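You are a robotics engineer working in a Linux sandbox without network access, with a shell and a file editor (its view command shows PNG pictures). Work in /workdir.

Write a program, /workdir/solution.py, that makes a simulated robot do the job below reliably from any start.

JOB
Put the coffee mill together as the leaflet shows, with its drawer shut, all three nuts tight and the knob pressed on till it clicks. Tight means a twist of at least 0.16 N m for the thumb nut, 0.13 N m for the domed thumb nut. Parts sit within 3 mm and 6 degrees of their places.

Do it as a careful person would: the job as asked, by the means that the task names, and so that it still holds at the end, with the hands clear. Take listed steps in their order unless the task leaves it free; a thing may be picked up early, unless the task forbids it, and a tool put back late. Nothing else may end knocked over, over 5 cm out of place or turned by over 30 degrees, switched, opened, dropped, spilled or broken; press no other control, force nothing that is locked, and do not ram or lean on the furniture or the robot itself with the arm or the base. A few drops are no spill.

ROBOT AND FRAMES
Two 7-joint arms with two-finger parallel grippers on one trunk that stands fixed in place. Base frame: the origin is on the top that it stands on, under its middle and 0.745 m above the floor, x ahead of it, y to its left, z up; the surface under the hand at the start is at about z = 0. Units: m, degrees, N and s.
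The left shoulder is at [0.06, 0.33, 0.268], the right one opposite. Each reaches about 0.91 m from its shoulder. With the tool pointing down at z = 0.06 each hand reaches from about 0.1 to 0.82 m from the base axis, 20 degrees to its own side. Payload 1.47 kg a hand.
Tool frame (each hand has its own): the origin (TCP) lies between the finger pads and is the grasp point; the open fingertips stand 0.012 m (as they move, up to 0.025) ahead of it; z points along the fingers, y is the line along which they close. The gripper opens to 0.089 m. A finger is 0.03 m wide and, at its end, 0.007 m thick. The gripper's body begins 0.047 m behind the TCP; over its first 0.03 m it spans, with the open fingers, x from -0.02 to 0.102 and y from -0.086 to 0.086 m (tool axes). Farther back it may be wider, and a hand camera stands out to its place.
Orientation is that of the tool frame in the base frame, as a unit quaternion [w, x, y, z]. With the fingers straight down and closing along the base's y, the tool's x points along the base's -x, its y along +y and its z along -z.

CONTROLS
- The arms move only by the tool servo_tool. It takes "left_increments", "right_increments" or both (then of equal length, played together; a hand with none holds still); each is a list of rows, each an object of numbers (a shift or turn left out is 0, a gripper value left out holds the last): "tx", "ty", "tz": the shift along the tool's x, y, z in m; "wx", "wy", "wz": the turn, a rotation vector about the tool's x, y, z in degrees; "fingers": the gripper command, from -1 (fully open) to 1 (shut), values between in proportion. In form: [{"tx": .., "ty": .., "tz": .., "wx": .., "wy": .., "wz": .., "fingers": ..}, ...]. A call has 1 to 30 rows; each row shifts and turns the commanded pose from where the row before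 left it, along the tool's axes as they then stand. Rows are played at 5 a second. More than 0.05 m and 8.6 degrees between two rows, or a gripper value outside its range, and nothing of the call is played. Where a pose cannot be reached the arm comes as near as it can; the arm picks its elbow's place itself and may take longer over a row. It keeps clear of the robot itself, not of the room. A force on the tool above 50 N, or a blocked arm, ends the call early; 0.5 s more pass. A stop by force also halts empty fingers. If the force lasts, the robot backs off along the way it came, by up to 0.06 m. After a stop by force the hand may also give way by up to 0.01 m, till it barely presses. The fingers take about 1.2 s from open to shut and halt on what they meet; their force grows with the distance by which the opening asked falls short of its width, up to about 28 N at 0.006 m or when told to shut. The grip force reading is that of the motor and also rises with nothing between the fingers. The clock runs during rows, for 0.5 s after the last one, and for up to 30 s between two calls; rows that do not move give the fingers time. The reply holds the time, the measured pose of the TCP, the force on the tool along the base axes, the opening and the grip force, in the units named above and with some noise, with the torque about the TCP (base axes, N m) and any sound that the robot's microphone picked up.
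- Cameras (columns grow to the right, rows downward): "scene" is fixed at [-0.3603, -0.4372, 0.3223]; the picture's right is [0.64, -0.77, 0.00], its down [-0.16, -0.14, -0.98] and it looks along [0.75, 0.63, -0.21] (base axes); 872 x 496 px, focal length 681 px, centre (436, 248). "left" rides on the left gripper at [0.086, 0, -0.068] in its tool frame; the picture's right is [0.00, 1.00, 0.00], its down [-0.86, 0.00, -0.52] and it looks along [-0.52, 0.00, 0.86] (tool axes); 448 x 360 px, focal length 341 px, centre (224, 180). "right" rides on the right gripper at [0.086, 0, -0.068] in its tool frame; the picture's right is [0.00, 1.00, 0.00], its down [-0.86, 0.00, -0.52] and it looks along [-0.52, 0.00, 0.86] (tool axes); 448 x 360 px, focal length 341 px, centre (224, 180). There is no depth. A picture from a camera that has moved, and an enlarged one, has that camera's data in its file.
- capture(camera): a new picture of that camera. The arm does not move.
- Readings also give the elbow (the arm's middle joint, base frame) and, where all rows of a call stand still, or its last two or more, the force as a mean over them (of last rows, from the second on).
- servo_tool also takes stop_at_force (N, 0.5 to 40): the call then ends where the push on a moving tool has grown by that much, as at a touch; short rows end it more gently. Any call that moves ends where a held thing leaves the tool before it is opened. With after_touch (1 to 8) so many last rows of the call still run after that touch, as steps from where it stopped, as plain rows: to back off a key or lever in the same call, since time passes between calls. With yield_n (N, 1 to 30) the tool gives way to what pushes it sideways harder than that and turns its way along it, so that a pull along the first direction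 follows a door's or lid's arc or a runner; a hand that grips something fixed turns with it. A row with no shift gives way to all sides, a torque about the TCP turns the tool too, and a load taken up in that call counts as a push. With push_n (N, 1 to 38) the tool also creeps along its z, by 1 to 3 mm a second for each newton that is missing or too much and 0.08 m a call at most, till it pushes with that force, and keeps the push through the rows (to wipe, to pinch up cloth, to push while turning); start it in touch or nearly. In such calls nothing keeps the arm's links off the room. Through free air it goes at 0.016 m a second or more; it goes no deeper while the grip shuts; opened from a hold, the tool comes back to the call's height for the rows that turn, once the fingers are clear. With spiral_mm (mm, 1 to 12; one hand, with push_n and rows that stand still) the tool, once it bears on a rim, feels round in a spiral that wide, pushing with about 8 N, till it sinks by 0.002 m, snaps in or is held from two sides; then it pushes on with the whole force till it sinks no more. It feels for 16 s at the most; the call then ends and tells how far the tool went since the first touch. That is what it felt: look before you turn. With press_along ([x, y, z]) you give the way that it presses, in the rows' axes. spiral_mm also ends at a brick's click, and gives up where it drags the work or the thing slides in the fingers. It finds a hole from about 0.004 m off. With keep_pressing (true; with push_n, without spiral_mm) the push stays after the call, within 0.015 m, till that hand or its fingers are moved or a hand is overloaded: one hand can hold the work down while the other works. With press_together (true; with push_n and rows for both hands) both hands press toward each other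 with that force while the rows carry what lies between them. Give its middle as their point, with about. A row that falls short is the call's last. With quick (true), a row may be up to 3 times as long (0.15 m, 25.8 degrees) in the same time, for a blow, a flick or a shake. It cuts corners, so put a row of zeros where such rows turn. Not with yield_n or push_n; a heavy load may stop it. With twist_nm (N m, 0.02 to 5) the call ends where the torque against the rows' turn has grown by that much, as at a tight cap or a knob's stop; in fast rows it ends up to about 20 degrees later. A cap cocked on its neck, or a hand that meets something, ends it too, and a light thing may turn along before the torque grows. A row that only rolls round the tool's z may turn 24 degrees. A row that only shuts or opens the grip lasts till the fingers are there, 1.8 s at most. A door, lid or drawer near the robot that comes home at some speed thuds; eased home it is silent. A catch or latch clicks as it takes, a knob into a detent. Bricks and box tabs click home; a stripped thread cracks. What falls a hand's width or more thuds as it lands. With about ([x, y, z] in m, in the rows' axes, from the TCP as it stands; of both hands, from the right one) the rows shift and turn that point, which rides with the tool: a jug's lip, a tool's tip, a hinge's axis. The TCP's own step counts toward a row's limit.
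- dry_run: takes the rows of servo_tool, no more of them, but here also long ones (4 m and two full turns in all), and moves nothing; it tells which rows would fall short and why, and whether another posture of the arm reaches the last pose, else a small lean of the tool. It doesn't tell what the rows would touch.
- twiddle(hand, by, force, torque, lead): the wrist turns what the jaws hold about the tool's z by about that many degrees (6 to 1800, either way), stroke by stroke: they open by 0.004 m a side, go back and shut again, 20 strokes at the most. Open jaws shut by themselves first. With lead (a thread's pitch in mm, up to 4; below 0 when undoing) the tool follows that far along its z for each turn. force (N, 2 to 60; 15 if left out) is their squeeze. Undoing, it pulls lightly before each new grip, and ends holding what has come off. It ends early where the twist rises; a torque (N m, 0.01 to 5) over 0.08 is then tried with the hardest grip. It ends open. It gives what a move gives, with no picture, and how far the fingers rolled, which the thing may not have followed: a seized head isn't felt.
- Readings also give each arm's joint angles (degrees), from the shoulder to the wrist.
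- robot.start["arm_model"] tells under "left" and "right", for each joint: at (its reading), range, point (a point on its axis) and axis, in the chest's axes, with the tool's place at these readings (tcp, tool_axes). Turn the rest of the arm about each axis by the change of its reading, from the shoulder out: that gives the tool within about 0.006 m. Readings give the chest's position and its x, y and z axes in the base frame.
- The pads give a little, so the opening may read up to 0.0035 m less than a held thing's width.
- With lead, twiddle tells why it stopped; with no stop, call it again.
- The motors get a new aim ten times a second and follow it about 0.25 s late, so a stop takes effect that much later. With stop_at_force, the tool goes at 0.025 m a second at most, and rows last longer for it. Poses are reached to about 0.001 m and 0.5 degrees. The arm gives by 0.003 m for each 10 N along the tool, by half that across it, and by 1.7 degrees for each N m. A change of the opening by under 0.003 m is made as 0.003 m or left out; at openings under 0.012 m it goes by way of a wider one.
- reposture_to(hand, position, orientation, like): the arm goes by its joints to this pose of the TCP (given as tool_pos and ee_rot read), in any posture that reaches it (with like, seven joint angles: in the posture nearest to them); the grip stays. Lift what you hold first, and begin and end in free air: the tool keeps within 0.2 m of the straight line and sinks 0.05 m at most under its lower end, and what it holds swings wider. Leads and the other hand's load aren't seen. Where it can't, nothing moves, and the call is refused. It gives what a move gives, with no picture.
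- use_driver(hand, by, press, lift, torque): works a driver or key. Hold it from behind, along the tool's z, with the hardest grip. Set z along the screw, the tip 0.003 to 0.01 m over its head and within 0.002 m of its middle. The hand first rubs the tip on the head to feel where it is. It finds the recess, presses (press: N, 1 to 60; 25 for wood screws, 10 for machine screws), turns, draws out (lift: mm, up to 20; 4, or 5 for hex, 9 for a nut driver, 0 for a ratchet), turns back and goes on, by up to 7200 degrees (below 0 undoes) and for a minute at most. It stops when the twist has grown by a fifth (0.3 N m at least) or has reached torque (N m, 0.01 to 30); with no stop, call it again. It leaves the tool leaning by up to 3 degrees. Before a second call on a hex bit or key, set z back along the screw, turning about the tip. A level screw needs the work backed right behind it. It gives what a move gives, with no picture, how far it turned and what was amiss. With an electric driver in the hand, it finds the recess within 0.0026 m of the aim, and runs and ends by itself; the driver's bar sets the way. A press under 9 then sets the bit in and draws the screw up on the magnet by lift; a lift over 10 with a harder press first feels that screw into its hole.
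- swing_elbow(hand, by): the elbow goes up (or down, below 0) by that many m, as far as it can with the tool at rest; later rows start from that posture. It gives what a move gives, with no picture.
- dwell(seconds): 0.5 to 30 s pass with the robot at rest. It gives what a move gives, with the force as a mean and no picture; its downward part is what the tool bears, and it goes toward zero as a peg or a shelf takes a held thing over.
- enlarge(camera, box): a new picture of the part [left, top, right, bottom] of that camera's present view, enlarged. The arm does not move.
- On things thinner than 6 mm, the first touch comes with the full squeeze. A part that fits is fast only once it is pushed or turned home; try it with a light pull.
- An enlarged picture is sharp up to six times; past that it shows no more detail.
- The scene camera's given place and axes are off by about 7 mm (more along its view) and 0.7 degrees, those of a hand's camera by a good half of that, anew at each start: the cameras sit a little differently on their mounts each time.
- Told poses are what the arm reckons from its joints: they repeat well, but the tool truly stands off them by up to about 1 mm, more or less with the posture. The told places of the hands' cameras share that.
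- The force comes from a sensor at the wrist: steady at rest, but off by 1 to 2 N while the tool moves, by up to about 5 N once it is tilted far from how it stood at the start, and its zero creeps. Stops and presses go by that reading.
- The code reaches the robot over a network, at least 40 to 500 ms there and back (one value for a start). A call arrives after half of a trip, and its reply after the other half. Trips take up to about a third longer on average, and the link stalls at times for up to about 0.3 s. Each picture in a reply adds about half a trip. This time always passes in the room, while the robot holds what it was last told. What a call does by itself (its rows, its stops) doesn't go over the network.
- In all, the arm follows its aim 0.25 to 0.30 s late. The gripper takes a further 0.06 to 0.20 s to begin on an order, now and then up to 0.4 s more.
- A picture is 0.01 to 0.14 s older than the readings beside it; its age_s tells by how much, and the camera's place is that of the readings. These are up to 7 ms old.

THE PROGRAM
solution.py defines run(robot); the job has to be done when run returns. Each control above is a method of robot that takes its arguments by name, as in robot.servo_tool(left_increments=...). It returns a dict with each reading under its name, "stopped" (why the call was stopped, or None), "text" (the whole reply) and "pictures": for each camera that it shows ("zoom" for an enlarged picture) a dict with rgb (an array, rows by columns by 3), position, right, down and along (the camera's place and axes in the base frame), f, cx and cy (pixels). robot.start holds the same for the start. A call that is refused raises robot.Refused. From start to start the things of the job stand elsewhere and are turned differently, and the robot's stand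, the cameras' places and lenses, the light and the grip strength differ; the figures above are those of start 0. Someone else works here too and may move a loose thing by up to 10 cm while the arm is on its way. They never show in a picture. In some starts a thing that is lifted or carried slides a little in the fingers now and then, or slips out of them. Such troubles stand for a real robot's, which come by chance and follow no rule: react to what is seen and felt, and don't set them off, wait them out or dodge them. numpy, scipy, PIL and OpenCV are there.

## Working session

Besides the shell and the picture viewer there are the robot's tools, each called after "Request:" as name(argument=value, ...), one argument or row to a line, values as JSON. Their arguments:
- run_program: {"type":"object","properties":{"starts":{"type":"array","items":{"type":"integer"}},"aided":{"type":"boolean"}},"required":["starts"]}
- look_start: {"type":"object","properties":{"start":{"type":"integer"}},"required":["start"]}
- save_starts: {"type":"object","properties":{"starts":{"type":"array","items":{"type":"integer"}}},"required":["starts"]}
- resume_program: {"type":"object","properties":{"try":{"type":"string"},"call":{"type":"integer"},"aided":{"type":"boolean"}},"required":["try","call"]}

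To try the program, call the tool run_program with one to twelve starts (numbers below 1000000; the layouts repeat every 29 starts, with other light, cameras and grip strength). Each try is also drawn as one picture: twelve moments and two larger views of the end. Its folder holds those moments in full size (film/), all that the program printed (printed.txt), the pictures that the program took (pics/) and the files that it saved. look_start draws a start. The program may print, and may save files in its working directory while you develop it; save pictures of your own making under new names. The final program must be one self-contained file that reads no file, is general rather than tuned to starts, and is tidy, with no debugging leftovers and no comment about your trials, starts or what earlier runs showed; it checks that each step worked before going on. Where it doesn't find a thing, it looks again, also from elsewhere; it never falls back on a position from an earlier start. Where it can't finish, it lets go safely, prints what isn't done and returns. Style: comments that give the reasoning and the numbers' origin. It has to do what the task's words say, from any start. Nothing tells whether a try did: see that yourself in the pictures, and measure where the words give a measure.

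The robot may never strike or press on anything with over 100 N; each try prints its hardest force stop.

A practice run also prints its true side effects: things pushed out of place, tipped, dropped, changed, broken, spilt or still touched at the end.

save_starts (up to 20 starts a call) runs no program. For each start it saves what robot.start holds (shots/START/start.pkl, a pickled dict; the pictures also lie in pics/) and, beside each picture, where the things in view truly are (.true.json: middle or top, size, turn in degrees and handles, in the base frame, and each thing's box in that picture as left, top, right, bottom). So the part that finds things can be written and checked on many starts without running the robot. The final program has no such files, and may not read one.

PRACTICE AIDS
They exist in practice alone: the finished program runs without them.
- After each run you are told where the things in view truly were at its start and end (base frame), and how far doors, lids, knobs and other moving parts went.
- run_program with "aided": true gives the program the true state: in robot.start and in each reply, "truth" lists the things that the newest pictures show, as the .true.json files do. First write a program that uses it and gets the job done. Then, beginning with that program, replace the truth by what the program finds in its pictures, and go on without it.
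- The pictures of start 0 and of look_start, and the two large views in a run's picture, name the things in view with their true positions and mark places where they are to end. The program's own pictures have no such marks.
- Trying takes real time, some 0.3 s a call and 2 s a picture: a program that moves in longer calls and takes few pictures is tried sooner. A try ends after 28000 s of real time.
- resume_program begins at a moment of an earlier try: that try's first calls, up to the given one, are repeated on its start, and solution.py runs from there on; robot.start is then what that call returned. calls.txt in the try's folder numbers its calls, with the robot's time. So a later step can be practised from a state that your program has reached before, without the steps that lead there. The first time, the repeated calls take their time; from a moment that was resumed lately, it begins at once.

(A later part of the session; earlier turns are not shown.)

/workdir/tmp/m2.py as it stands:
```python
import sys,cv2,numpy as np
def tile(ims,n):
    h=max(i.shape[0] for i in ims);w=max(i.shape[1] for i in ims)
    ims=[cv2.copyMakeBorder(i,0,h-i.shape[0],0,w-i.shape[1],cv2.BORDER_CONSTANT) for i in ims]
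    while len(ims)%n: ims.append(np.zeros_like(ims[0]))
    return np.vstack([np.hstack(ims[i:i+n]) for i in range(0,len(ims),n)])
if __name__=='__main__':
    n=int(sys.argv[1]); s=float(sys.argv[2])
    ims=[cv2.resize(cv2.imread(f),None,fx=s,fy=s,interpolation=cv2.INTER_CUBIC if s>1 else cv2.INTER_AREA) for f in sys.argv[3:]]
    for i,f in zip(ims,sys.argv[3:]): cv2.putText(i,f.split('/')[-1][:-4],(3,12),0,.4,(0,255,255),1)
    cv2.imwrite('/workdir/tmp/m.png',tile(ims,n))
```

```bash
cd /workdir; ls; cat dev/cfg.json; wc -l src/*.py; nproc; free -g
```

```text
dev
pics
runs
shots
solution.py
src
start0
tmp
{"all":{"limit":6500,"inrow":6,"most":18}}
   267 src/a_geom.py
   121 src/b_parts.py
   280 src/c_vision.py
   280 src/d_hand.py
   364 src/e_find.py
   209 src/f_grip.py
   563 src/g_work.py
   576 src/h_job.py
  2660 total
2
               total        used        free      shared  buff/cache   available
Mem:               3           0           3           0           0           3
Swap:              0           0           0
```

```bash
cd /workdir; cat dev/full.py; cat dev/dv.py; cat dev/build.py
```

```text
import os; os.environ['OMP_NUM_THREADS']=os.environ['OPENBLAS_NUM_THREADS']='1'
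import sys,json; sys.path.insert(0,'/workdir/dev')
import dv
dv.cv2.setNumThreads(1)
def run(robot):
    cfg=json.load(open('/workdir/dev/cfg.json')); start=os.getcwd().split('start')[-1]
    dv._T.update({**cfg['all'],**cfg.get(start,{})})
    if dv._T.get('doubt'):
        hs=dv.Bench.has_slid; dv.Bench.has_slid=lambda b,h:hs(b,h) or not h.doubt
    try: dv.run(dv.Counted(robot))
    except dv.Abort as e: print('ABORT',e)
    print('real',round(dv.time.time()-dv._T['t0']),'cpu',round(dv.time.process_time()))
"""dev helpers: loads src pieces into one namespace"""
import glob,pickle,sys,json,time,os
_ns=globals()
for _f in sorted(glob.glob('/workdir/src/*.py')):
    exec(compile(open(_f).read(),_f,'exec'),_ns)
sys.path.insert(0,'/workdir/tmp')
from m2 import tile
np.set_printoptions(precision=2,suppress=True,linewidth=170)
def toolpose(s,h):
    q=s[h+'_ee_rot']; T=shift(np.array(s[h+'_tool_pos'])*1000); T[:3,:3]=Rotation.from_quat([*q[1:],q[0]]).as_matrix(); return T
def overlay(pic,items,k=2,flip=True,most=900,gain=1.0,crop=None):
    im=cv2.resize(np.clip(pic.rgb[:,:,::-1]*gain,0,255).astype(np.uint8),None,fx=k,fy=k,interpolation=cv2.INTER_CUBIC)
    for sh,po in items:
        _,px,_=outline(sh,po,pic,most)
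        for u,v in px: 
            a,b=int(round((u+.5)*k-.5)),int(round((v+.5)*k-.5))
            im[b,a]=(0,255,0)
            if k>1.4: im[b,a-1]=(0,255,0)
    if crop is not None:
        c=pic.project(crop[0])*k; r=int(crop[1]*pic.scale(crop[0])*k)
        im=cv2.resize(cv2.getRectSubPix(im,(2*r,2*r),(float(c[0]),float(c[1]))),(crop[2],crop[2]),interpolation=cv2.INTER_AREA)
    return im[::-1,::-1].copy() if flip else im
def show(ims,n,f='/workdir/tmp/m.png'): cv2.imwrite(f,tile(list(ims),n))
def label(im,t):
    for i,l in enumerate(str(t).split('\n')): cv2.putText(im,l,(3,13+14*i),0,.42,(0,255,255),1)
    return im
from scipy.spatial import cKDTree
def shapefit(make,P,groups,free=None,reaches=(3,2,1.2,.8,.6,.5,.4),mounts=None,slack=(10,10,10,20,20,20),cell=.5,most=700,verbose=True,psig=3):
    """groups: list of [pose, pictures, (slack)]; mounts: dict key->4x4 to be refined (pictures have .key)"""
    P=dict(P); free=list(P) if free is None else free; keys=list(mounts or {})
    ng=len(groups); n=len(free)+6*ng+6*len(keys)
    firsts=[g[0].copy() for g in groups]
    for reach in reaches:
        S=Shape(*make(P),cell=cell)
        L0=np.concatenate([p.lines() for p in make(P)])
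        cnt=np.ceil(norm(L0[:,1]-L0[:,0],axis=1)/(2.5*cell)).astype(int); sh=np.concatenate([(np.arange(k)+.5)/k for k in cnt])[:,None]
        def dense(L): L=np.repeat(L,cnt,0); return L[:,0]+sh*(L[:,1]-L[:,0])
        D0=dense(L0); tree=cKDTree(D0); dD=[]
        for k in free:
            L1=np.concatenate([p.lines() for p in make({**P,k:P[k]+.001})]); dD.append((dense(L1)-D0)/.001)
        R,O,W=[],[],[]
        prior=np.zeros(n); pull=np.zeros(n); prior[:len(free)]=1/psig**2
        for gi,g in enumerate(groups):
            pose,pics=g[:2]; mid=apply(pose,S.middle); o=len(free)+6*gi
            prior[o:o+6]=1/np.array(g[2] if len(g)>2 else slack,float)**2
            pull[o:o+6]=prior[o:o+6]*np.r_[apply(firsts[gi],S.middle)-mid,rotvec(firsts[gi]@inv(pose))]
            for p in pics:
                x,d,off,c=match(S,pose,p,reach,most)
                if not len(x): continue
                r=np.zeros((len(x),n)); idx=tree.query(apply(inv(pose),x))[1]
                for j in range(len(free)): r[:,j]=((dD[j][idx]@pose[:3,:3].T)*d).sum(1)
                r[:,o:o+6]=motion_rows(x,d,mid)
                if keys:
                    m=len(free)+6*ng+6*keys.index(p.key); A=p.pose[:3,:3]
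                    r[:,m:m+6]=-motion_rows((x-p.eye)@A,d@A,np.zeros(3))
                R.append(r);O.append(off);W.append(c)
        prior[len(free)+6*ng:]=np.tile([1/25]*3+[1]*3,len(keys))
        R,O,W=map(np.concatenate,(R,O,W))
        st=solve(R,O,W/(2*reach)**2,np.diag(prior),pull,.4*reach)
        for j,k in enumerate(free): P[k]+=st[j]
        for gi,g in enumerate(groups):
            s=st[len(free)+6*gi:][:6]; g[0]=shift(s[:3])@spun(g[0],apply(g[0],S.middle),s[3:])
        for ki,k in enumerate(keys):
            s=st[len(free)+6*ng+6*ki:][:6]; mounts[k]=mounts[k]@shift(s[:3])@turn(s[3:])
        if keys:
            for g in groups:
                for p in g[1]: p.set_mount(mounts[p.key])
    if verbose:
        print({k:round(float(v),2) for k,v in P.items()}); e=np.abs(O-R@st)
        print('median resid',np.median(e[W>.5]).round(3),'clear',W.mean().round(2))
        for g in groups: print(' pose',g[0][:3,3],rotvec(g[0]))
        for k in keys: print(' mount',k,mounts[k][:3,3],rotvec(mounts[k]))
    return P,Shape(*make(P),cell=cell)

def load(run,mounts=None):
    L=pickle.load(open(f'/workdir/runs/{run}/log.pkl','rb')); out=[]
    for e in L:
        t=dict(rgb=cv2.imdecode(e['rgb'],1),f=e['f'],cx=e['centre'][0]+.5,cy=e['centre'][1]+.5,position=e['told'][:3,3]/1000,right=e['told'][:3,0],down=e['told'][:3,1],along=e['told'][:3,2])
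        p=Picture(t,e['tool'],(mounts or {}).get(e['hand'],np.eye(4)),fingers(e['tool'],e['opening'])); p.name,p.key,p.opening,p.c=e['name'],e['hand'],e['opening'],e.get('c'); out.append(p)
    return out
def truth(s):
    T={}
    for f in glob.glob(f'/workdir/shots/{s%29}/pics/*.true.json'):
        for t in json.load(open(f))['things']: T[t['name'],tuple(t['centre'])]=t
    return list(T.values())
RUNS=sorted(d.split('/')[-2] for d in glob.glob('/workdir/runs/009*/log.pkl')+glob.glob('/workdir/runs/010*/log.pkl'))
NAMES={'grounds drawer':DRAWER,'burr spindle':SPINDLE,'burr ring':RING,'copper hopper':HOPPER,'bridge bar':BRIDGE,'half lid':LID,'notched wheel':WHEEL,'mill crank':CRANK,'thumb nut':NUT,'crank knob':KNOB,'domed thumb nut':DOME}
def tilt(T): return angle(T[:3,2],Z)
_T={'n':0,'robot':None}
def trace(*a,show=None):
    rb=_T['robot']; tag=''
    if show is not None and rb is not None:
        _T['n']+=1; tag=f"[v{_T['n']}]"
        ims=[overlay(p,show[1],1,most=350) for p in show[0]]; cv2.imwrite(f"v{_T['n']}.jpg",tile(ims,len(ims)))
    print(f"#{rb.n}" if rb else '',*[round(float(x),2) if isinstance(x,(float,np.floating)) else np.round(x,1) if isinstance(x,np.ndarray) else x for x in a],tag,flush=True)
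class Abort(BaseException): pass
def print(*a,**k):
    import builtins
    builtins.print(*a,**{**k,'flush':True})
    if a and isinstance(a[0],str) and a[0].startswith(('Trying again','Looking again')) and _T['robot'] is not None:
        _T['setbacks']=_T.get('setbacks',0)+1; _T['row']=_T.get('row',0)+1
        if _T['setbacks']>_T.get('most',14) or _T['row']>_T.get('inrow',5): raise Abort('setbacks')
class Counted:
    def __init__(s,robot,n=0): s._r=robot; s.n=n; s.start=robot.start; s.Refused=robot.Refused; _T['robot']=s; s.last=s.truth=None
    def __getattr__(s,k):
        f=getattr(s._r,k)
        def g(**kw):
            if time.time()-_T['t0']>_T.get('limit',4500): raise Abort('real time')
            s.n+=1; a={x:(f'{len(y)} rows' if x.endswith('increments') else y) for x,y in kw.items()}
            try: s.last=r=f(**kw)
            except s.Refused as e:
                open('log.txt','a').write(f'#{s.n} {k} {a} REFUSED {e}\n'); raise
            if r.get('truth'): s.truth={i:x for i,x in enumerate(r['truth'])}
            t=r.get('text',''); t=t[:t.find('truth')] if 'truth' in t else t
            open('log.txt','a').write(f'#{s.n} {k} {a} stopped={r.get("stopped")} | '+t.replace('\n',' | ')+'\n'); return r
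        return g
def save(b,name):
    sc=b.scene; kind=lambda t:[k for k in('BOARD','HOLDER','BATTENS') if _ns[k] is t.shape][0]
    st=dict(done=[p.done for p in sc.parts],arm_model=_T['robot'].start['arm_model'],wide={k:_T['robot'].start['pictures'][k] for k in('left','right')},parts=[(p.pose,p.due) for p in sc.parts],case=sc.case.pose,leaflet=sc.leaflet.pose,boards=[(kind(t),t.pose) for t in sc.boards],bare=sc.bare,
      hands=[{k:(sc.parts.index(v) if k=='part' and v else v) for k,v in vars(h).items() if k not in('robot','readings','joints')} for h in b.hands],readings={k:v for k,v in b.hands[0].readings.items() if k!='pictures'})
    b.hands[0].servo([{}]); n=_T['robot'].n
    pickle.dump(st,open(f'state_{name}.pkl','wb')); print(f'=== saved {name} at call {n}  t={b.hands[0].readings["t"]} cpu={time.process_time():.0f}',flush=True)
def restore(robot,path,cls,start):
    st=pickle.load(open(path,'rb')); s0=pickle.load(open(f'/workdir/shots/{start%29}/start.pkl','rb'))
    robot.start={**s0,**st['readings'],**{k:v for k,v in robot.start.items() if k!='pictures' and v is not None}}; robot.start['pictures']=st.get('wide') or s0['pictures']
    if 'arm_model' in st: robot.start['arm_model']=st['arm_model']
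    b=cls(robot); sc=b.scene
    for p,d in zip(sc.parts,st.get('done',())): p.done=d
    for p,(T,f) in zip(sc.parts,st['parts']): p.pose,p.due=T,(None if f is False else f)
    sc.case.pose,sc.leaflet.pose,sc.bare=st['case'],st['leaflet'],st['bare']; sc.boards=[Thing(k,_ns[k],T) for k,T in st['boards']]
    sc.find_heaps()
    for h,d in zip(b.hands,st['hands']):
        vars(h).update(d); h.part=sc.parts[d['part']] if d['part'] is not None else None
    return b
def report(b):
    for p in b.scene.parts: print(p.name,'MISSING' if p.pose is None else (p.middle.round().tolist(),round(tilt_of(p.pose))),end='; ')
    print([ (t.pose[:2,3].round().tolist(),t.shape is HOLDER) for t in b.scene.boards[1::2]],None if b.scene.leaflet.pose is None else b.scene.leaflet.pose[:2,3])
def runpic(f,mount=np.eye(4),opening=FULL_OPEN,wood=None):
    j=json.load(open(f[:-4]+'.json')); j['rgb']=cv2.imread(f)[:,:,::-1].copy()
    p=Picture(j,None,mount,(),wood); p.tool=p.told@inv(CAMERA); p.blockers=fingers(p.tool,opening); p.file=f; return p
def runsurvey(run,state='found'):
    st=pickle.load(open(f'/workdir/runs/{run}/state_{state}.pkl','rb')); P=[]
    for h in st['hands']:
        P+=[runpic(f,h['mount'],wood=h['wood']) for f in sorted(glob.glob(f'/workdir/runs/{run}/pics/*_{h["name"]}.png'))[1:9]]
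    return P,st
def logpics(run):
    """pictures of a run with call number, hand and opening, matched to log.txt"""
    d=glob.glob(f'/workdir/runs/{run}*')[0]; import re
    files=[f for f in sorted(glob.glob(d+'/pics/*.png'),key=lambda f:int(os.path.basename(f).split('_')[0])) if not os.path.basename(f).startswith('000')]
    ev=[]; op={'left':FULL_OPEN,'right':FULL_OPEN}
    for l in open(d+'/log.txt'):
        for h in op:
            m=re.search(h+r'_gripper_width: ([-0-9.]+)',l)
            if m: op[h]=float(np.clip(1000*float(m.group(1)),0,FULL_OPEN))
        m=re.match(r"#(\d+) (capture|enlarge) \{'camera': '(\w+)'",l)
        if m and 'REFUSED' not in l: ev.append((int(m.group(1)),m.group(3),op.get(m.group(3))))
    return {n:(f,h,o) for (n,h,o),f in zip(ev,files[-len(ev):])}
def getpics(run,calls,st):
    L=logpics(run); H={h['name']:h for h in st['hands']}; out=[]
    for n in calls:
        if n in L:
            f,h,o=L[n]; p=runpic(f,H[h]['mount'],o,H[h]['wood']); p.key=h; p.n=n; p.f0=p.f; out.append(p)
    return out

def truth_of(name):
    rb=_T['robot']; out=[]
    for t in (getattr(rb,'truth',None) or {}).values():
        if name.split()[-1] in t['name'] or 'case' in t['name']: out.append((t['name'].split()[-1],[round(1000*x) for x in t['centre']],t.get('yaw',t.get('turn'))))
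    return out

class Skipped(Thing):
    done=property(lambda s:True,lambda s,v:None)
def checkpoint(b,part):
    if _T['robot'] is None: return
    import resource
    if part is None:
        report(b)
        for p in b.scene.parts:
            if p.name in _T.get('skip',()): p.__class__=Skipped
    if part is None or part.done:
        _T['row']=0
        save(b,'found' if part is None else f's{b.scene.parts.index(part)}'); print('real',round(time.time()-_T.setdefault('t0',time.time())),'MB',resource.getrusage(0).ru_maxrss//1024,flush=True)
        if _T.get('until','')==(part.name if part else 'found'): raise Abort('as planned')
_T['t0']=time.time()
"""concatenates src into one file, without dev hooks"""
import glob,ast,sys,re
out=[]
for f in sorted(glob.glob('/workdir/src/*.py')):
    s=open(f).read(); lines=s.split('\n'); drop=set()
    for node in ast.walk(ast.parse(s)):
        if isinstance(node,ast.Expr) and isinstance(node.value,ast.Call) and getattr(node.value.func,'id','') in('trace','checkpoint'):
            drop|=set(range(node.lineno-1,node.end_lineno))
    out.append('\n'.join(l for i,l in enumerate(lines) if i not in drop).strip('\n'))
s='\n\n\n'.join(out)+'\n'; ast.parse(s)
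open(sys.argv[1] if len(sys.argv)>1 else '/workdir/solution.py','w').write(s); print(len(s.split('\n')),'lines')
```

```bash
cd /workdir; cp dev/full.py solution.py; echo '{"all":{"limit":6000,"inrow":6,"most":18}}' > dev/cfg.json; python3 dev/lint.py
```

```text
2641 lines
```

Request:
run_program(
  starts=[89,70,58,55],
  aided=true,
)

```text
start 89: the program ran to its end; ended at 2255 s after 1383 calls; force stops 0; side effects: none; picture: runs/033_start89/film.png
truly, at the start (base frame, m): mill case middle [0.34, 0.09, 0.071], turned -90.0 degrees; grounds drawer middle [0.218, 0.422, 0.03], turned -170.0 degrees; burr spindle middle [0.257, 0.212, 0.066], turned 13.0 degrees; burr ring middle [0.282, 0.294, 0.024], turned 71.0 degrees; copper hopper middle [0.442, 0.392, 0.031], turned -77.0 degrees; bridge bar middle [0.38, -0.13, 0.022], turned -90.0 degrees; half lid middle [0.5, -0.041, 0.018], turned -93.0 degrees; half lid middle [0.521, -0.169, 0.018], turned -164.0 degrees; notched wheel middle [0.225, -0.084, 0.016], turned 146.0 degrees; mill crank middle [0.308, -0.163, 0.022], turned -90.0 degrees; thumb nut middle [0.357, -0.035, 0.017], turned 12.0 degrees; thumb nut middle [0.365, -0.281, 0.008], turned 168.0 degrees; crank knob middle [0.16, -0.22, 0.014], turned -142.0 degrees; domed thumb nut middle [0.184, -0.161, 0.01], turned 44.0 degrees; crank board middle [0.35, -0.13, 0.009], turned -90.0 degrees; yellow t-shirt middle [0.443, -0.378, 0.032], its own corners (two of the hem, then the upper outer ends) [[0.364, -0.383, 0.001], [0.436, -0.375, 0.001], [0.492, -0.477, 0.001], [0.388, -0.302, 0.001]], the middle of its top edge [0.527, -0.401, 0.005], 20% lying open
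truly, at the end (base frame, m): mill case middle [0.34, 0.09, 0.071], turned -90.0 degrees; grounds drawer middle [0.318, 0.089, 0.032], turned -90.0 degrees; burr spindle middle [0.348, 0.09, 0.109], turned 170.0 degrees; copper hopper middle [0.348, 0.09, 0.101], turned 57.0 degrees; bridge bar middle [0.348, 0.091, 0.126], turned -91.0 degrees; half lid middle [0.378, 0.09, 0.129], turned -91.0 degrees; half lid middle [0.319, 0.091, 0.129], turned 89.0 degrees; notched wheel middle [0.348, 0.09, 0.136], turned -90.0 degrees; mill crank middle [0.348, 0.052, 0.154], turned -90.0 degrees; thumb nut middle [0.348, 0.145, 0.137], turned 127.0 degrees; thumb nut middle [0.348, 0.035, 0.137], turned 175.0 degrees; crank knob middle [0.348, 0.01, 0.172], turned 77.0 degrees; domed thumb nut middle [0.348, 0.09, 0.165], turned -172.0 degrees; yellow t-shirt middle [0.44, -0.374, 0.026], its own corners (two of the hem, then the upper outer ends) [[0.364, -0.383, 0.001], [0.436, -0.375, 0.001], [0.493, -0.477, 0.001], [0.388, -0.302, 0.001]], the middle of its top edge [0.528, -0.401, 0.005], 20% lying open; red-checked towel middle [0.47, 0.536, 0.026], its own corners [[0.455, 0.516, 0.001], [0.572, 0.499, 0.007], [0.446, 0.493, 0.049], [0.338, 0.504, 0.009]], 16% lying open; hopper board middle [0.35, 0.31, 0.013], turned -90.0 degrees
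widdle None [-0.3 -0.5 -6.3] -6 32.4 [ 0.7 -0.3 -0.6] ['fingers rolled: 720.0', 'strokes: 6'] [('case', [340, 90, 71], -90.0), ('nut', [348, 145, 137], 127.0), ('nut', [348, 35, 137], 175.0), ('nut', [348, 90, 165], -58.0)] 
#1280 twiddle the twist at the wrist rose to the torque asked for [ 0.5 -0.7 -6.3] -3 32.8 [ 0.6 -0.2 -0.6] ['fingers rolled: 153.0', 'strokes: 4'] [('case', [340, 90, 71], -90.0), ('nut', [348, 145, 137], 127.0), ('nut', [348, 35, 137], 175.0), ('nut', [348, 90, 165], -172.0)] 
#1295 case 0.78 [-0.  -0.2  0.3] 0.17 [v135]
#1295 inspect domed nut [0.86, 0.86] [-0.2  0.   0.4] 0.0 [('case', [340, 90, 71], -90.0), ('nut', [348, 145, 137], 127.0), ('nut', [348, 35, 137], 175.0), ('nut', [348, 90, 165], -172.0)] [v136]
#1300 case 0.68 [ 0.1  0.1 -0.3] -0.17 [v137]
#1300 crank 0.75 -90.38 1.31 [('case', [340, 90, 71], -90.0), ('crank', [348, 52, 154], -90.0), ('knob', [160, -220, 14], -142.0)] [v138]
=== saved s11 at call 1301  t=2146.4 cpu=221
real 4381 MB 423
#1301 to seat knob 3.2 tilt 59 
#1301 plan knob left 3.2 tilt 30 grip [18.8  0.  25.4] 14 
#1313 before pick 0.71 [-0.2 -0.7  0.1] 90.0 [v139]
#1321 gripped False 26.8 26.8 [-0.3  0.9  0. ] 
#1322 in hand 0.74 [ 0.4 -0.  -0.4] [-0.4 -1.7 -0.7] [v140]
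#1328 in hand 0.81 [-0.7 -0.   0.1] [-0.  -1.7 -0.1] [v141]
#1340 case 0.8 [-0.6 -0.3  0.2] 0.12 [v142]
#1340 base crank 0.67 [-0.1  0.1  0.4] 0.81 [ -0.8   0.5 143.5] [v143]
#1348 in hand 0.8 [-0.3 -0.  -0.3] [-0.  -0.9 -0. ] [v144]
#1353 in hand 0.81 [-0.7 -0.  -0. ] [ 0.  -2.4  0.1] [v145]
#1354 fed True [ 0.2 -0.6  1.1] 
#1361 on knob [0.6 0.2 1.9] [('case', [340, 90, 71], -90.0), ('knob', [347, 10, 174], 77.0)] 
#1362 pressed 14.0 [2.3 0.3 0.6] [-1.6 -2.8 13.8] [' snap', ''] [('case', [340, 90, 71], -90.0), ('knob', [349, 10, 172], 78.0)] 
#1369 case 0.67 [ 0.4  0.3 -0.4] -0.01 [v146]
#1369 crank 0.54 -90.73 0.83 [('case', [340, 90, 71], -90.0), ('crank', [348, 52, 154], -90.0), ('knob', [348, 10, 172], 77.0), ('board', [350, -130, 9], -90.0)] [v147]
#1376 case 0.92 [-0.1  0.5  0.2] -0.14 [v148]
#1376 inspect knob [0.75, 0.76] [ 0.  -0.   1.5] 0.0 [('case', [340, 90, 71], -90.0), ('knob', [348, 10, 172], 77.0)] [v149]
#1381 case 0.69 [ 0.1 -0.4 -0.3] 0.14 [v150]
#1381 crank 0.53 -90.94 1.06 [('case', [340, 90, 71], -90.0), ('crank', [348, 52, 154], -90.0), ('knob', [348, 10, 172], 77.0), ('board', [350, -130, 9], -90.0)] [v151]
=== saved s12 at call 1382  t=2252.1 cpu=227
real 4565 MB 423
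The mill is put together.
real 4569 cpu 227

start 70: the program ran to its end; ended at 490 s after 322 calls; force stops 0; side effects: none; picture: runs/033_start70/film.png
truly, at the start (base frame, m): mill case middle [0.285, 0.193, 0.071], turned -87.0 degrees; grounds drawer middle [0.166, 0.489, 0.03], turned 122.0 degrees; burr spindle middle [0.43, 0.339, 0.066], turned 33.0 degrees; burr ring middle [0.281, 0.409, 0.024], turned -73.0 degrees; copper hopper middle [0.372, 0.443, 0.031], turned -94.0 degrees; bridge bar middle [0.33, -0.03, 0.022], turned -90.0 degrees; half lid middle [0.4, 0.032, 0.024], turned -90.0 degrees; half lid middle [0.476, -0.013, 0.014], turned 100.0 degrees; mill crank middle [0.211, -0.053, 0.022], turned -59.0 degrees; thumb nut middle [0.371, -0.047, 0.017], turned -80.0 degrees; crank knob middle [0.12, -0.099, 0.014], turned -74.0 degrees; domed thumb nut middle [0.149, -0.056, 0.01], turned 110.0 degrees; mill leaflet middle [0.579, 0.306, 0.133], turned -91.0 degrees; hopper board middle [0.3, 0.41, 0.013], turned -90.0 degrees; crank board middle [0.3, -0.03, 0.009], turned -90.0 degrees; red-checked towel middle [0.42, 0.636, 0.026], its own corners [[0.405, 0.616, 0.001], [0.523, 0.599, 0.007], [0.396, 0.593, 0.049], [0.288, 0.604, 0.009]], 16% lying open
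truly, at the end (base frame, m): mill case middle [0.285, 0.193, 0.071], turned -87.0 degrees; grounds drawer middle [0.263, 0.192, 0.032], turned -87.0 degrees; burr spindle middle [0.43, 0.339, 0.066], turned 33.0 degrees; burr ring middle [0.281, 0.409, 0.024], turned -73.0 degrees; copper hopper middle [0.372, 0.443, 0.031], turned -94.0 degrees; bridge bar middle [0.33, -0.03, 0.022], turned -90.0 degrees; half lid middle [0.4, 0.032, 0.024], turned -90.0 degrees; half lid middle [0.476, -0.013, 0.014], turned 100.0 degrees; notched wheel middle [0.27, 0.074, 0.016], turned 168.0 degrees; mill crank middle [0.211, -0.053, 0.022], turned -59.0 degrees; thumb nut middle [0.371, -0.047, 0.017], turned -80.0 degrees; crank knob middle [0.12, -0.099, 0.014], turned -74.0 degrees; domed thumb nut middle [0.149, -0.056, 0.01], turned 110.0 degrees; crank board middle [0.3, -0.03, 0.009], turned -90.0 degrees; hopper board middle [0.3, 0.41, 0.013], turned -90.0 degrees; red-checked towel middle [0.42, 0.636, 0.026], its own corners [[0.405, 0.616, 0.001], [0.523, 0.599, 0.007], [0.396, 0.593, 0.049], [0.288, 0.604, 0.009]], 16% lying open
 0.  30.3] 14 
#183 before pick 0.64 [-0.6 -0.7  0.8] 0.0 [v1]
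#188 gripped False 56.1 56 [-0.2 -0.4  0. ] 
#189 in hand 0.81 [ 0.2 -0.1 -0.2] [ 0.2 -0.1  0.1] [v2]
#201 fed True [ 0.8  0.6 -0. ] 
#208 set down drawer 0.19 [-19.    5.4  -0.3] 0 [v3]
#218 candidate drawer [164. 584.] (0, 0) 0.62 
#218 to seat drawer 5.8 tilt 30 
#218 plan drawer left 5.8 tilt 30 grip [27.8  0.  46.1] 14 
#227 before pick 0.62 [ 0.4 -0.2  0.4] 0.0 [v4]
#235 gripped False 56.1 56 [ 0.3 -0.5  0.3] 
#236 in hand 0.73 [-1.  -0.3 -0.7] [ 0.7 -2.1  0.4] [v5]
#243 in hand 0.66 [-0.2 -0.  -0.2] [-0.1 -1.1 -0.1] [v6]
#255 case 0.1 [0. 0. 0.] 0.0 [v7]
#267 watched 0.66 [ 1.4  0.4 -0.2] [-0.1 -0.2  0.2] [v8]
#268 in hand 0.65 [-1.5 -0.6 -0.4] [-0.1 -0.3 -0.2] [v9]
#268 case 0.69 [-2.1  1.3  0.8] 0.1 [v10]
#268 base case 0.62 [-0.1 -0.3 -0.2] -0.0 [-0.1 -0.3 -0.2] [v11]
#275 plinth [ 0.2  0.6 -0.6] [ 0.1 -0.2 -0.3] 
#280 slid [-0.1  0.   1. ] [ 0.2 -0.4 -1. ] 
#289 pushed left [ 0.5  0.2 -0.1] [ 0.  -0.4 -0.7] 
#302 refused [[  67.8   11.7    1.9  111.1   15.7   51.1  -69.4]
 [  75.2    9.2    0.   113.3    0.1   57.6 -154.7]] 
#307 case 0.77 [ 1.8 -1.2 -0.3] -0.12 [v12]
#307 inspect drawer [0.69, 0.69] [-1.   0.3 -0.2] 0.0 [('case', [285, 193, 71], -87.0), ('drawer', [263, 192, 32], -87.0)] [v13]
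=== saved s0 at call 308  t=460.5 cpu=90
real 581 MB 402
#308 to seat spindle 0.0 tilt 0 
#308 plan spindle left 0.0 tilt 0 grip [-0.   0.  81.8] 14 
Trying again, as the right arm didn't get there (None).
#310 to seat spindle 0.0 tilt 0 
#310 plan spindle left 0.0 tilt 0 grip [-0.   0.  81.8] 14 
Trying again, as the right arm didn't get there (None).
#312 to seat spindle 0.0 tilt 0 
#312 plan spindle left 0.0 tilt 0 grip [-0.   0.  81.8] 14 
Trying again, as the right arm didn't get there (None).
#314 setting down [178.1 606.5  15.5] 90.0 0.02 
#314 plan spindle left 3.0 tilt 45 grip [-17.2   0.   85.7] 14 
Trying again, as the right arm didn't get there (None).
#316 setting down [178.1 606.5  15.5] 90.0 0.02 
#316 plan spindle left 3.0 tilt 45 grip [-17.2   0.   85.7] 14 
Trying again, as the right arm didn't get there (None).
#318 setting down [178.1 606.5  15.5] 90.0 0.02 
#318 plan spindle left 3.0 tilt 45 grip [-17.2   0.   85.7] 14 
Trying again, as the right arm didn't get there (None).
#320 setting down [178.1 606.5  15.5] 90.0 0.02 
#320 plan spindle left 3.0 tilt 45 grip [-17.2   0.   85.7] 14 
Trying again, as the right arm didn't get there (None).
ABORT setbacks
real 619 cpu 102

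start 58: the program ran to its end; ended at 2876 s after 1640 calls; force stops 0; side effects: none; picture: runs/033_start58/film.png
truly, at the start (base frame, m): mill case middle [0.367, 0.184, 0.071], turned -86.0 degrees; grounds drawer middle [0.23, 0.475, 0.03], turned -90.0 degrees; burr spindle middle [0.438, 0.304, 0.015], turned 90.0 degrees; burr ring middle [0.242, 0.396, 0.024], turned -96.0 degrees; copper hopper middle [0.414, 0.484, 0.031], turned -173.0 degrees; bridge bar middle [0.33, -0.03, 0.022], turned -90.0 degrees; half lid middle [0.431, 0.031, 0.024], turned 70.0 degrees; half lid middle [0.181, 0.014, 0.024], turned 6.0 degrees; notched wheel middle [0.28, 0.065, 0.016], turned 70.0 degrees; mill crank middle [0.261, -0.15, 0.018], turned 91.0 degrees; thumb nut middle [0.2, 0.077, 0.017], turned 135.0 degrees; thumb nut middle [0.273, -0.006, 0.017], turned -167.0 degrees; crank knob middle [0.203, -0.165, 0.015], turned -54.0 degrees; domed thumb nut middle [0.146, -0.049, 0.01], turned -166.0 degrees; crank board middle [0.3, -0.03, 0.009], turned -90.0 degrees; yellow t-shirt middle [0.393, -0.278, 0.032], its own corners (two of the hem, then the upper outer ends) [[0.314, -0.283, 0.001], [0.386, -0.275, 0.001], [0.442, -0.377, 0.001], [0.338, -0.202, 0.001]], the middle of its top edge [0.477, -0.301, 0.005], 20% lying open
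truly, at the end (base frame, m): mill case middle [0.367, 0.184, 0.071], turned -86.0 degrees; grounds drawer middle [0.345, 0.183, 0.032], turned -86.0 degrees; copper hopper middle [0.375, 0.185, 0.101], turned -58.0 degrees; bridge bar middle [0.375, 0.185, 0.126], turned -86.0 degrees; half lid middle [0.346, 0.184, 0.129], turned 94.0 degrees; half lid middle [0.404, 0.187, 0.129], turned -86.0 degrees; notched wheel middle [0.375, 0.185, 0.136], turned 147.0 degrees; mill crank middle [0.378, 0.146, 0.154], turned -86.0 degrees; thumb nut middle [0.371, 0.24, 0.137], turned -31.0 degrees; thumb nut middle [0.379, 0.13, 0.137], turned 155.0 degrees; crank knob middle [0.38, 0.104, 0.172], turned -49.0 degrees; domed thumb nut middle [0.375, 0.184, 0.165], turned -21.0 degrees; hopper board middle [0.3, 0.41, 0.013], turned -90.0 degrees; yellow t-shirt middle [0.393, -0.278, 0.032], its own corners (two of the hem, then the upper outer ends) [[0.314, -0.283, 0.001], [0.386, -0.275, 0.001], [0.442, -0.377, 0.001], [0.338, -0.202, 0.001]], the middle of its top edge [0.477, -0.301, 0.005], 20% lying open; red-checked towel middle [0.42, 0.636, 0.026], its own corners [[0.405, 0.616, 0.001], [0.522, 0.599, 0.007], [0.396, 0.593, 0.049], [0.288, 0.604, 0.009]], 16% lying open; mill leaflet middle [0.58, 0.31, 0.133], turned -90.0 degrees
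truly, parts that move: door lever turns from 0 (shut) to 40 (open) degrees: -0 at the start, -0 to -0 on the way, -0 at the end
16. -48.] (0, 180) 0.0 
#1402 candidate knob [ 204. -168.] (0, 180) 0.5 
#1411 candidate knob [628. 656.] (0, 180) 0.01 
#1419 candidate knob [ 204. -168.] (0, 180) 0.45 
#1429 candidate knob [468. 164.] (0, 180) 0.12 
#1436 candidate knob [268. 144.] (0, 180) 0.0 
#1443 candidate knob [ 240. -108.] (0, 180) 0.0 
#1452 candidate knob [628. 656.] (0, 180) 0.01 
#1460 candidate knob [ 204. -168.] (0, 180) 0.5 
#1470 candidate knob [468. 164.] (0, 180) 0.13 
#1522 candidate knob [ 204. -168.] (0, 180) 0.47 
#1527 candidate knob [ 204. -168.] (0, 180) 0.56 
#1527 setting down [244.9 -63.5  23.6] 90.0 7.61 
#1527 plan knob right 0.9 tilt 15 grip [-20.7   0.   22.2] 14 
#1536 before pick 0.89 [-0.1  0.3  0.5] 104.4 [v139]
#1544 gripped False 26.9 26.8 [0.1 0.4 0. ] 
#1545 in hand 0.93 [ 0.3  0.  -0.7] [-0.1 -0.1  0.1] [v140]
#1560 fed True [-0.2  0.8  0.1] 
#1567 set down knob 0.65 [-0.1  0.2 -0.3] 90 [v141]
#1567 to seat knob 3.3 tilt 60 
#1567 plan knob right 3.3 tilt 30 grip [18.8  0.  25.4] 14 
#1576 before pick 0.75 [ 0.5  0.2 -0.1] 90.0 [v142]
#1584 gripped False 26.5 26.8 [ 0.4 -0.3 -0.5] 
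#1585 in hand 0.71 [ 0.   0.1 -0.2] [-0.1  0.3 -0.1] [v143]
#1589 in hand 0.79 [ 0.3  0.  -0.4] [-0.  -3.3 -0. ] [v144]
#1601 case 0.84 [ 1.2 -0.8  0.1] 0.09 [v145]
#1601 base crank 0.81 [-0.7 -0.   0.3] 0.39 [  0.   -0.3 142.6] [v146]
#1609 in hand 0.78 [ 0.4  0.  -0.5] [ 0.  -2.6  0.1] [v147]
#1610 in hand 0.78 [ 0.3  0.  -0.4] [-0.  -2.9 -0. ] [v148]
#1611 fed True [ 0.6  0.2 -0.3] 
#1619 on knob [0.1 0.2 2.7] [('case', [367, 184, 71], -86.0), ('knob', [380, 104, 173], -48.0)] 
#1620 pressed 14.0 [2.2 0.9 2. ] [-0.7 -3.  14. ] ['', ''] [('case', [367, 184, 71], -86.0), ('knob', [382, 105, 173], -48.0)] 
#1621 pressed 26.0 [4.5 0.7 1.1] [-0.8 -7.2 26.2] [' snap', ''] [('case', [367, 184, 71], -86.0), ('knob', [384, 105, 172], -47.0)] 
#1627 case 0.77 [-0.   0.3  0.5] 0.13 [v149]
#1627 crank 0.64 -90.28 0.72 [('case', [367, 184, 71], -86.0), ('crank', [378, 146, 154], -86.0), ('knob', [380, 104, 172], -49.0)] [v150]
#1633 case 0.87 [-0.6 -0.2 -0.4] -0.08 [v151]
#1633 inspect knob [0.72, 0.71] [-0.  -0.1  0.3] 0.0 [('case', [367, 184, 71], -86.0), ('knob', [380, 104, 172], -49.0)] [v152]
#1638 case 0.86 [0.4 0.1 0.1] 0.01 [v153]
#1638 crank 0.64 -90.54 0.67 [('case', [367, 184, 71], -86.0), ('crank', [378, 146, 154], -86.0), ('knob', [380, 104, 172], -49.0)] [v154]
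=== saved s12 at call 1639  t=2873.5 cpu=204
real 4894 MB 435
The mill is put together.
real 4896 cpu 204

start 55: the program ran to its end; ended at 2415 s after 1252 calls; force stops 0; side effects: none; picture: runs/033_start55/film.png
truly, at the start (base frame, m): mill case middle [0.318, 0.095, 0.071], turned -90.0 degrees; grounds drawer middle [0.257, 0.442, 0.027], turned 90.0 degrees; burr spindle middle [0.482, 0.173, 0.015], turned -146.0 degrees; copper hopper middle [0.474, 0.37, 0.031], turned -1.0 degrees; bridge bar middle [0.38, -0.13, 0.022], turned -90.0 degrees; half lid middle [0.458, -0.072, 0.024], turned -159.0 degrees; half lid middle [0.514, -0.216, 0.014], turned 86.0 degrees; notched wheel middle [0.329, -0.049, 0.016], turned -77.0 degrees; mill crank middle [0.308, -0.163, 0.022], turned -90.0 degrees; thumb nut middle [0.245, -0.04, 0.017], turned -90.0 degrees; thumb nut middle [0.307, -0.26, 0.009], turned -72.0 degrees; crank knob middle [0.223, -0.173, 0.024], turned -31.0 degrees; domed thumb nut middle [0.382, -0.238, 0.02], turned 146.0 degrees; hopper board middle [0.35, 0.31, 0.013], turned -90.0 degrees; mill leaflet middle [0.63, 0.21, 0.133], turned -90.0 degrees; crank board middle [0.35, -0.13, 0.009], turned -90.0 degrees
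truly, at the end (base frame, m): mill case middle [0.318, 0.095, 0.071], turned -90.0 degrees; grounds drawer middle [0.297, 0.096, 0.032], turned -90.0 degrees; burr spindle middle [0.326, 0.095, 0.109], turned 78.0 degrees; burr ring middle [0.326, 0.095, 0.08], turned 149.0 degrees; copper hopper middle [0.326, 0.096, 0.101], turned 63.0 degrees; bridge bar middle [0.326, 0.096, 0.126], turned -90.0 degrees; half lid middle [0.356, 0.096, 0.129], turned -91.0 degrees; half lid middle [0.296, 0.096, 0.129], turned 90.0 degrees; notched wheel middle [0.326, 0.095, 0.136], turned -38.0 degrees; mill crank middle [0.325, 0.056, 0.154], turned -92.0 degrees; thumb nut middle [0.326, 0.04, 0.138], turned 109.0 degrees; thumb nut middle [0.327, 0.15, 0.137], turned 74.0 degrees; crank knob middle [0.324, 0.015, 0.172], turned -178.0 degrees; domed thumb nut middle [0.326, 0.095, 0.165], turned -167.0 degrees; yellow t-shirt middle [0.443, -0.378, 0.032], its own corners (two of the hem, then the upper outer ends) [[0.364, -0.383, 0.001], [0.436, -0.375, 0.001], [0.492, -0.477, 0.001], [0.388, -0.302, 0.001]], the middle of its top edge [0.527, -0.401, 0.005], 20% lying open; red-checked towel middle [0.47, 0.536, 0.026], its own corners [[0.455, 0.516, 0.001], [0.572, 0.499, 0.007], [0.446, 0.493, 0.049], [0.338, 0.504, 0.009]], 16% lying open
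rolled: 683.0', 'strokes: 6'] [('case', [318, 95, 71], -90.0), ('nut', [326, 40, 138], 109.0), ('nut', [327, 150, 137], 74.0), ('nut', [326, 95, 165], -91.0)] 
#1143 twiddle the twist at the wrist rose to the torque asked for [ 0.5 -0.3 -5.4] -171 33.6 [-0.9  0.3 -0.4] ['fingers rolled: 80.0', 'strokes: 2'] [('case', [318, 95, 71], -90.0), ('nut', [326, 40, 138], 109.0), ('nut', [327, 150, 137], 74.0), ('nut', [326, 95, 165], -165.0)] 
#1158 case 0.85 [-1.6 -0.1 -0.9] 0.34 [v123]
#1158 inspect domed nut [0.88, 0.88] [0.4 0.2 0.3] 0.1 [('case', [318, 95, 71], -90.0), ('nut', [326, 40, 138], 109.0), ('nut', [327, 150, 137], 74.0), ('nut', [326, 95, 165], -165.0)] [v124]
#1163 case 0.79 [1.4 0.3 0.3] -0.04 [v125]
#1163 crank 0.69 -90.3 0.91 [('case', [318, 95, 71], -90.0), ('crank', [326, 57, 154], -90.0), ('knob', [226, -168, 24], 59.0)] [v126]
=== saved s11 at call 1164  t=2268.6 cpu=125
real 3921 MB 439
#1164 to seat knob 4.1 tilt 75 
#1164 plan knob left 4.1 tilt 15 grip [-17.7   0.   26.2] 14 
#1177 before pick 0.45 [ 0.6  2.1 -2.6] 90.0 [v127]
#1185 gripped False 26.7 26.8 [-1.3  0.6 -0.4] 
#1186 in hand 0.81 [-0.5  0.  -0.3] [-0.1  0.4  0.4] [v128]
#1192 in hand 0.84 [ 0.   0.  -0.1] [ 0.  -0.2  0. ] [v129]
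#1201 case 0.0 [0. 0. 0.] -0.0 [v130]
#1210 watched 0.67 [-0.2  0.6 -2.2] [ 0.5 -5.6 -2. ] [v131]
#1211 in hand 0.93 [ 1.  -0.6 -0.2] [-0.8  4.7  2.3] [v132]
#1211 case 0.75 [-0.4 -0.  -0. ] -0.51 [v133]
#1211 base crank 0.75 [-0.4  0.  -0.3] 0.92 [ -0.6   0.4 143.6] [v134]
#1220 in hand 0.92 [ 0.1 -0.  -0. ] [-0.   0.2  0.1] [v135]
#1221 fed True [-0.4 -1.2  1.9] 
#1230 on knob [ 1.  -0.2  0.8] [('case', [318, 95, 71], -90.0), ('knob', [323, 15, 173], -177.0)] 
#1231 pressed 14.0 [ 1.6  0.5 -0.7] [-1.3 -4.6 14.5] [' snap', ''] [('case', [318, 95, 71], -90.0), ('knob', [324, 15, 172], -177.0)] 
#1238 case 0.81 [0.4 0.1 0.1] 0.34 [v136]
#1238 crank 0.6 -91.42 1.5 [('case', [318, 95, 71], -90.0), ('crank', [325, 56, 154], -92.0), ('knob', [324, 15, 172], -178.0)] [v137]
#1245 case 0.84 [-0.3 -0.2 -0.4] 0.07 [v138]
#1245 inspect knob [0.73, 0.73] [-0.  -0.3  1.2] 0.1 [('case', [318, 95, 71], -90.0), ('knob', [324, 15, 172], -178.0)] [v139]
#1250 case 0.65 [0.  0.1 0.3] 0.04 [v140]
#1250 crank 0.61 -91.65 0.6 [('case', [318, 95, 71], -90.0), ('crank', [325, 56, 154], -92.0), ('knob', [324, 15, 172], -178.0), ('board', [350, -130, 9], -90.0)] [v141]
=== saved s12 at call 1251  t=2408.9 cpu=133
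real 4154 MB 439
The mill is put together.
real 4161 cpu 133
```

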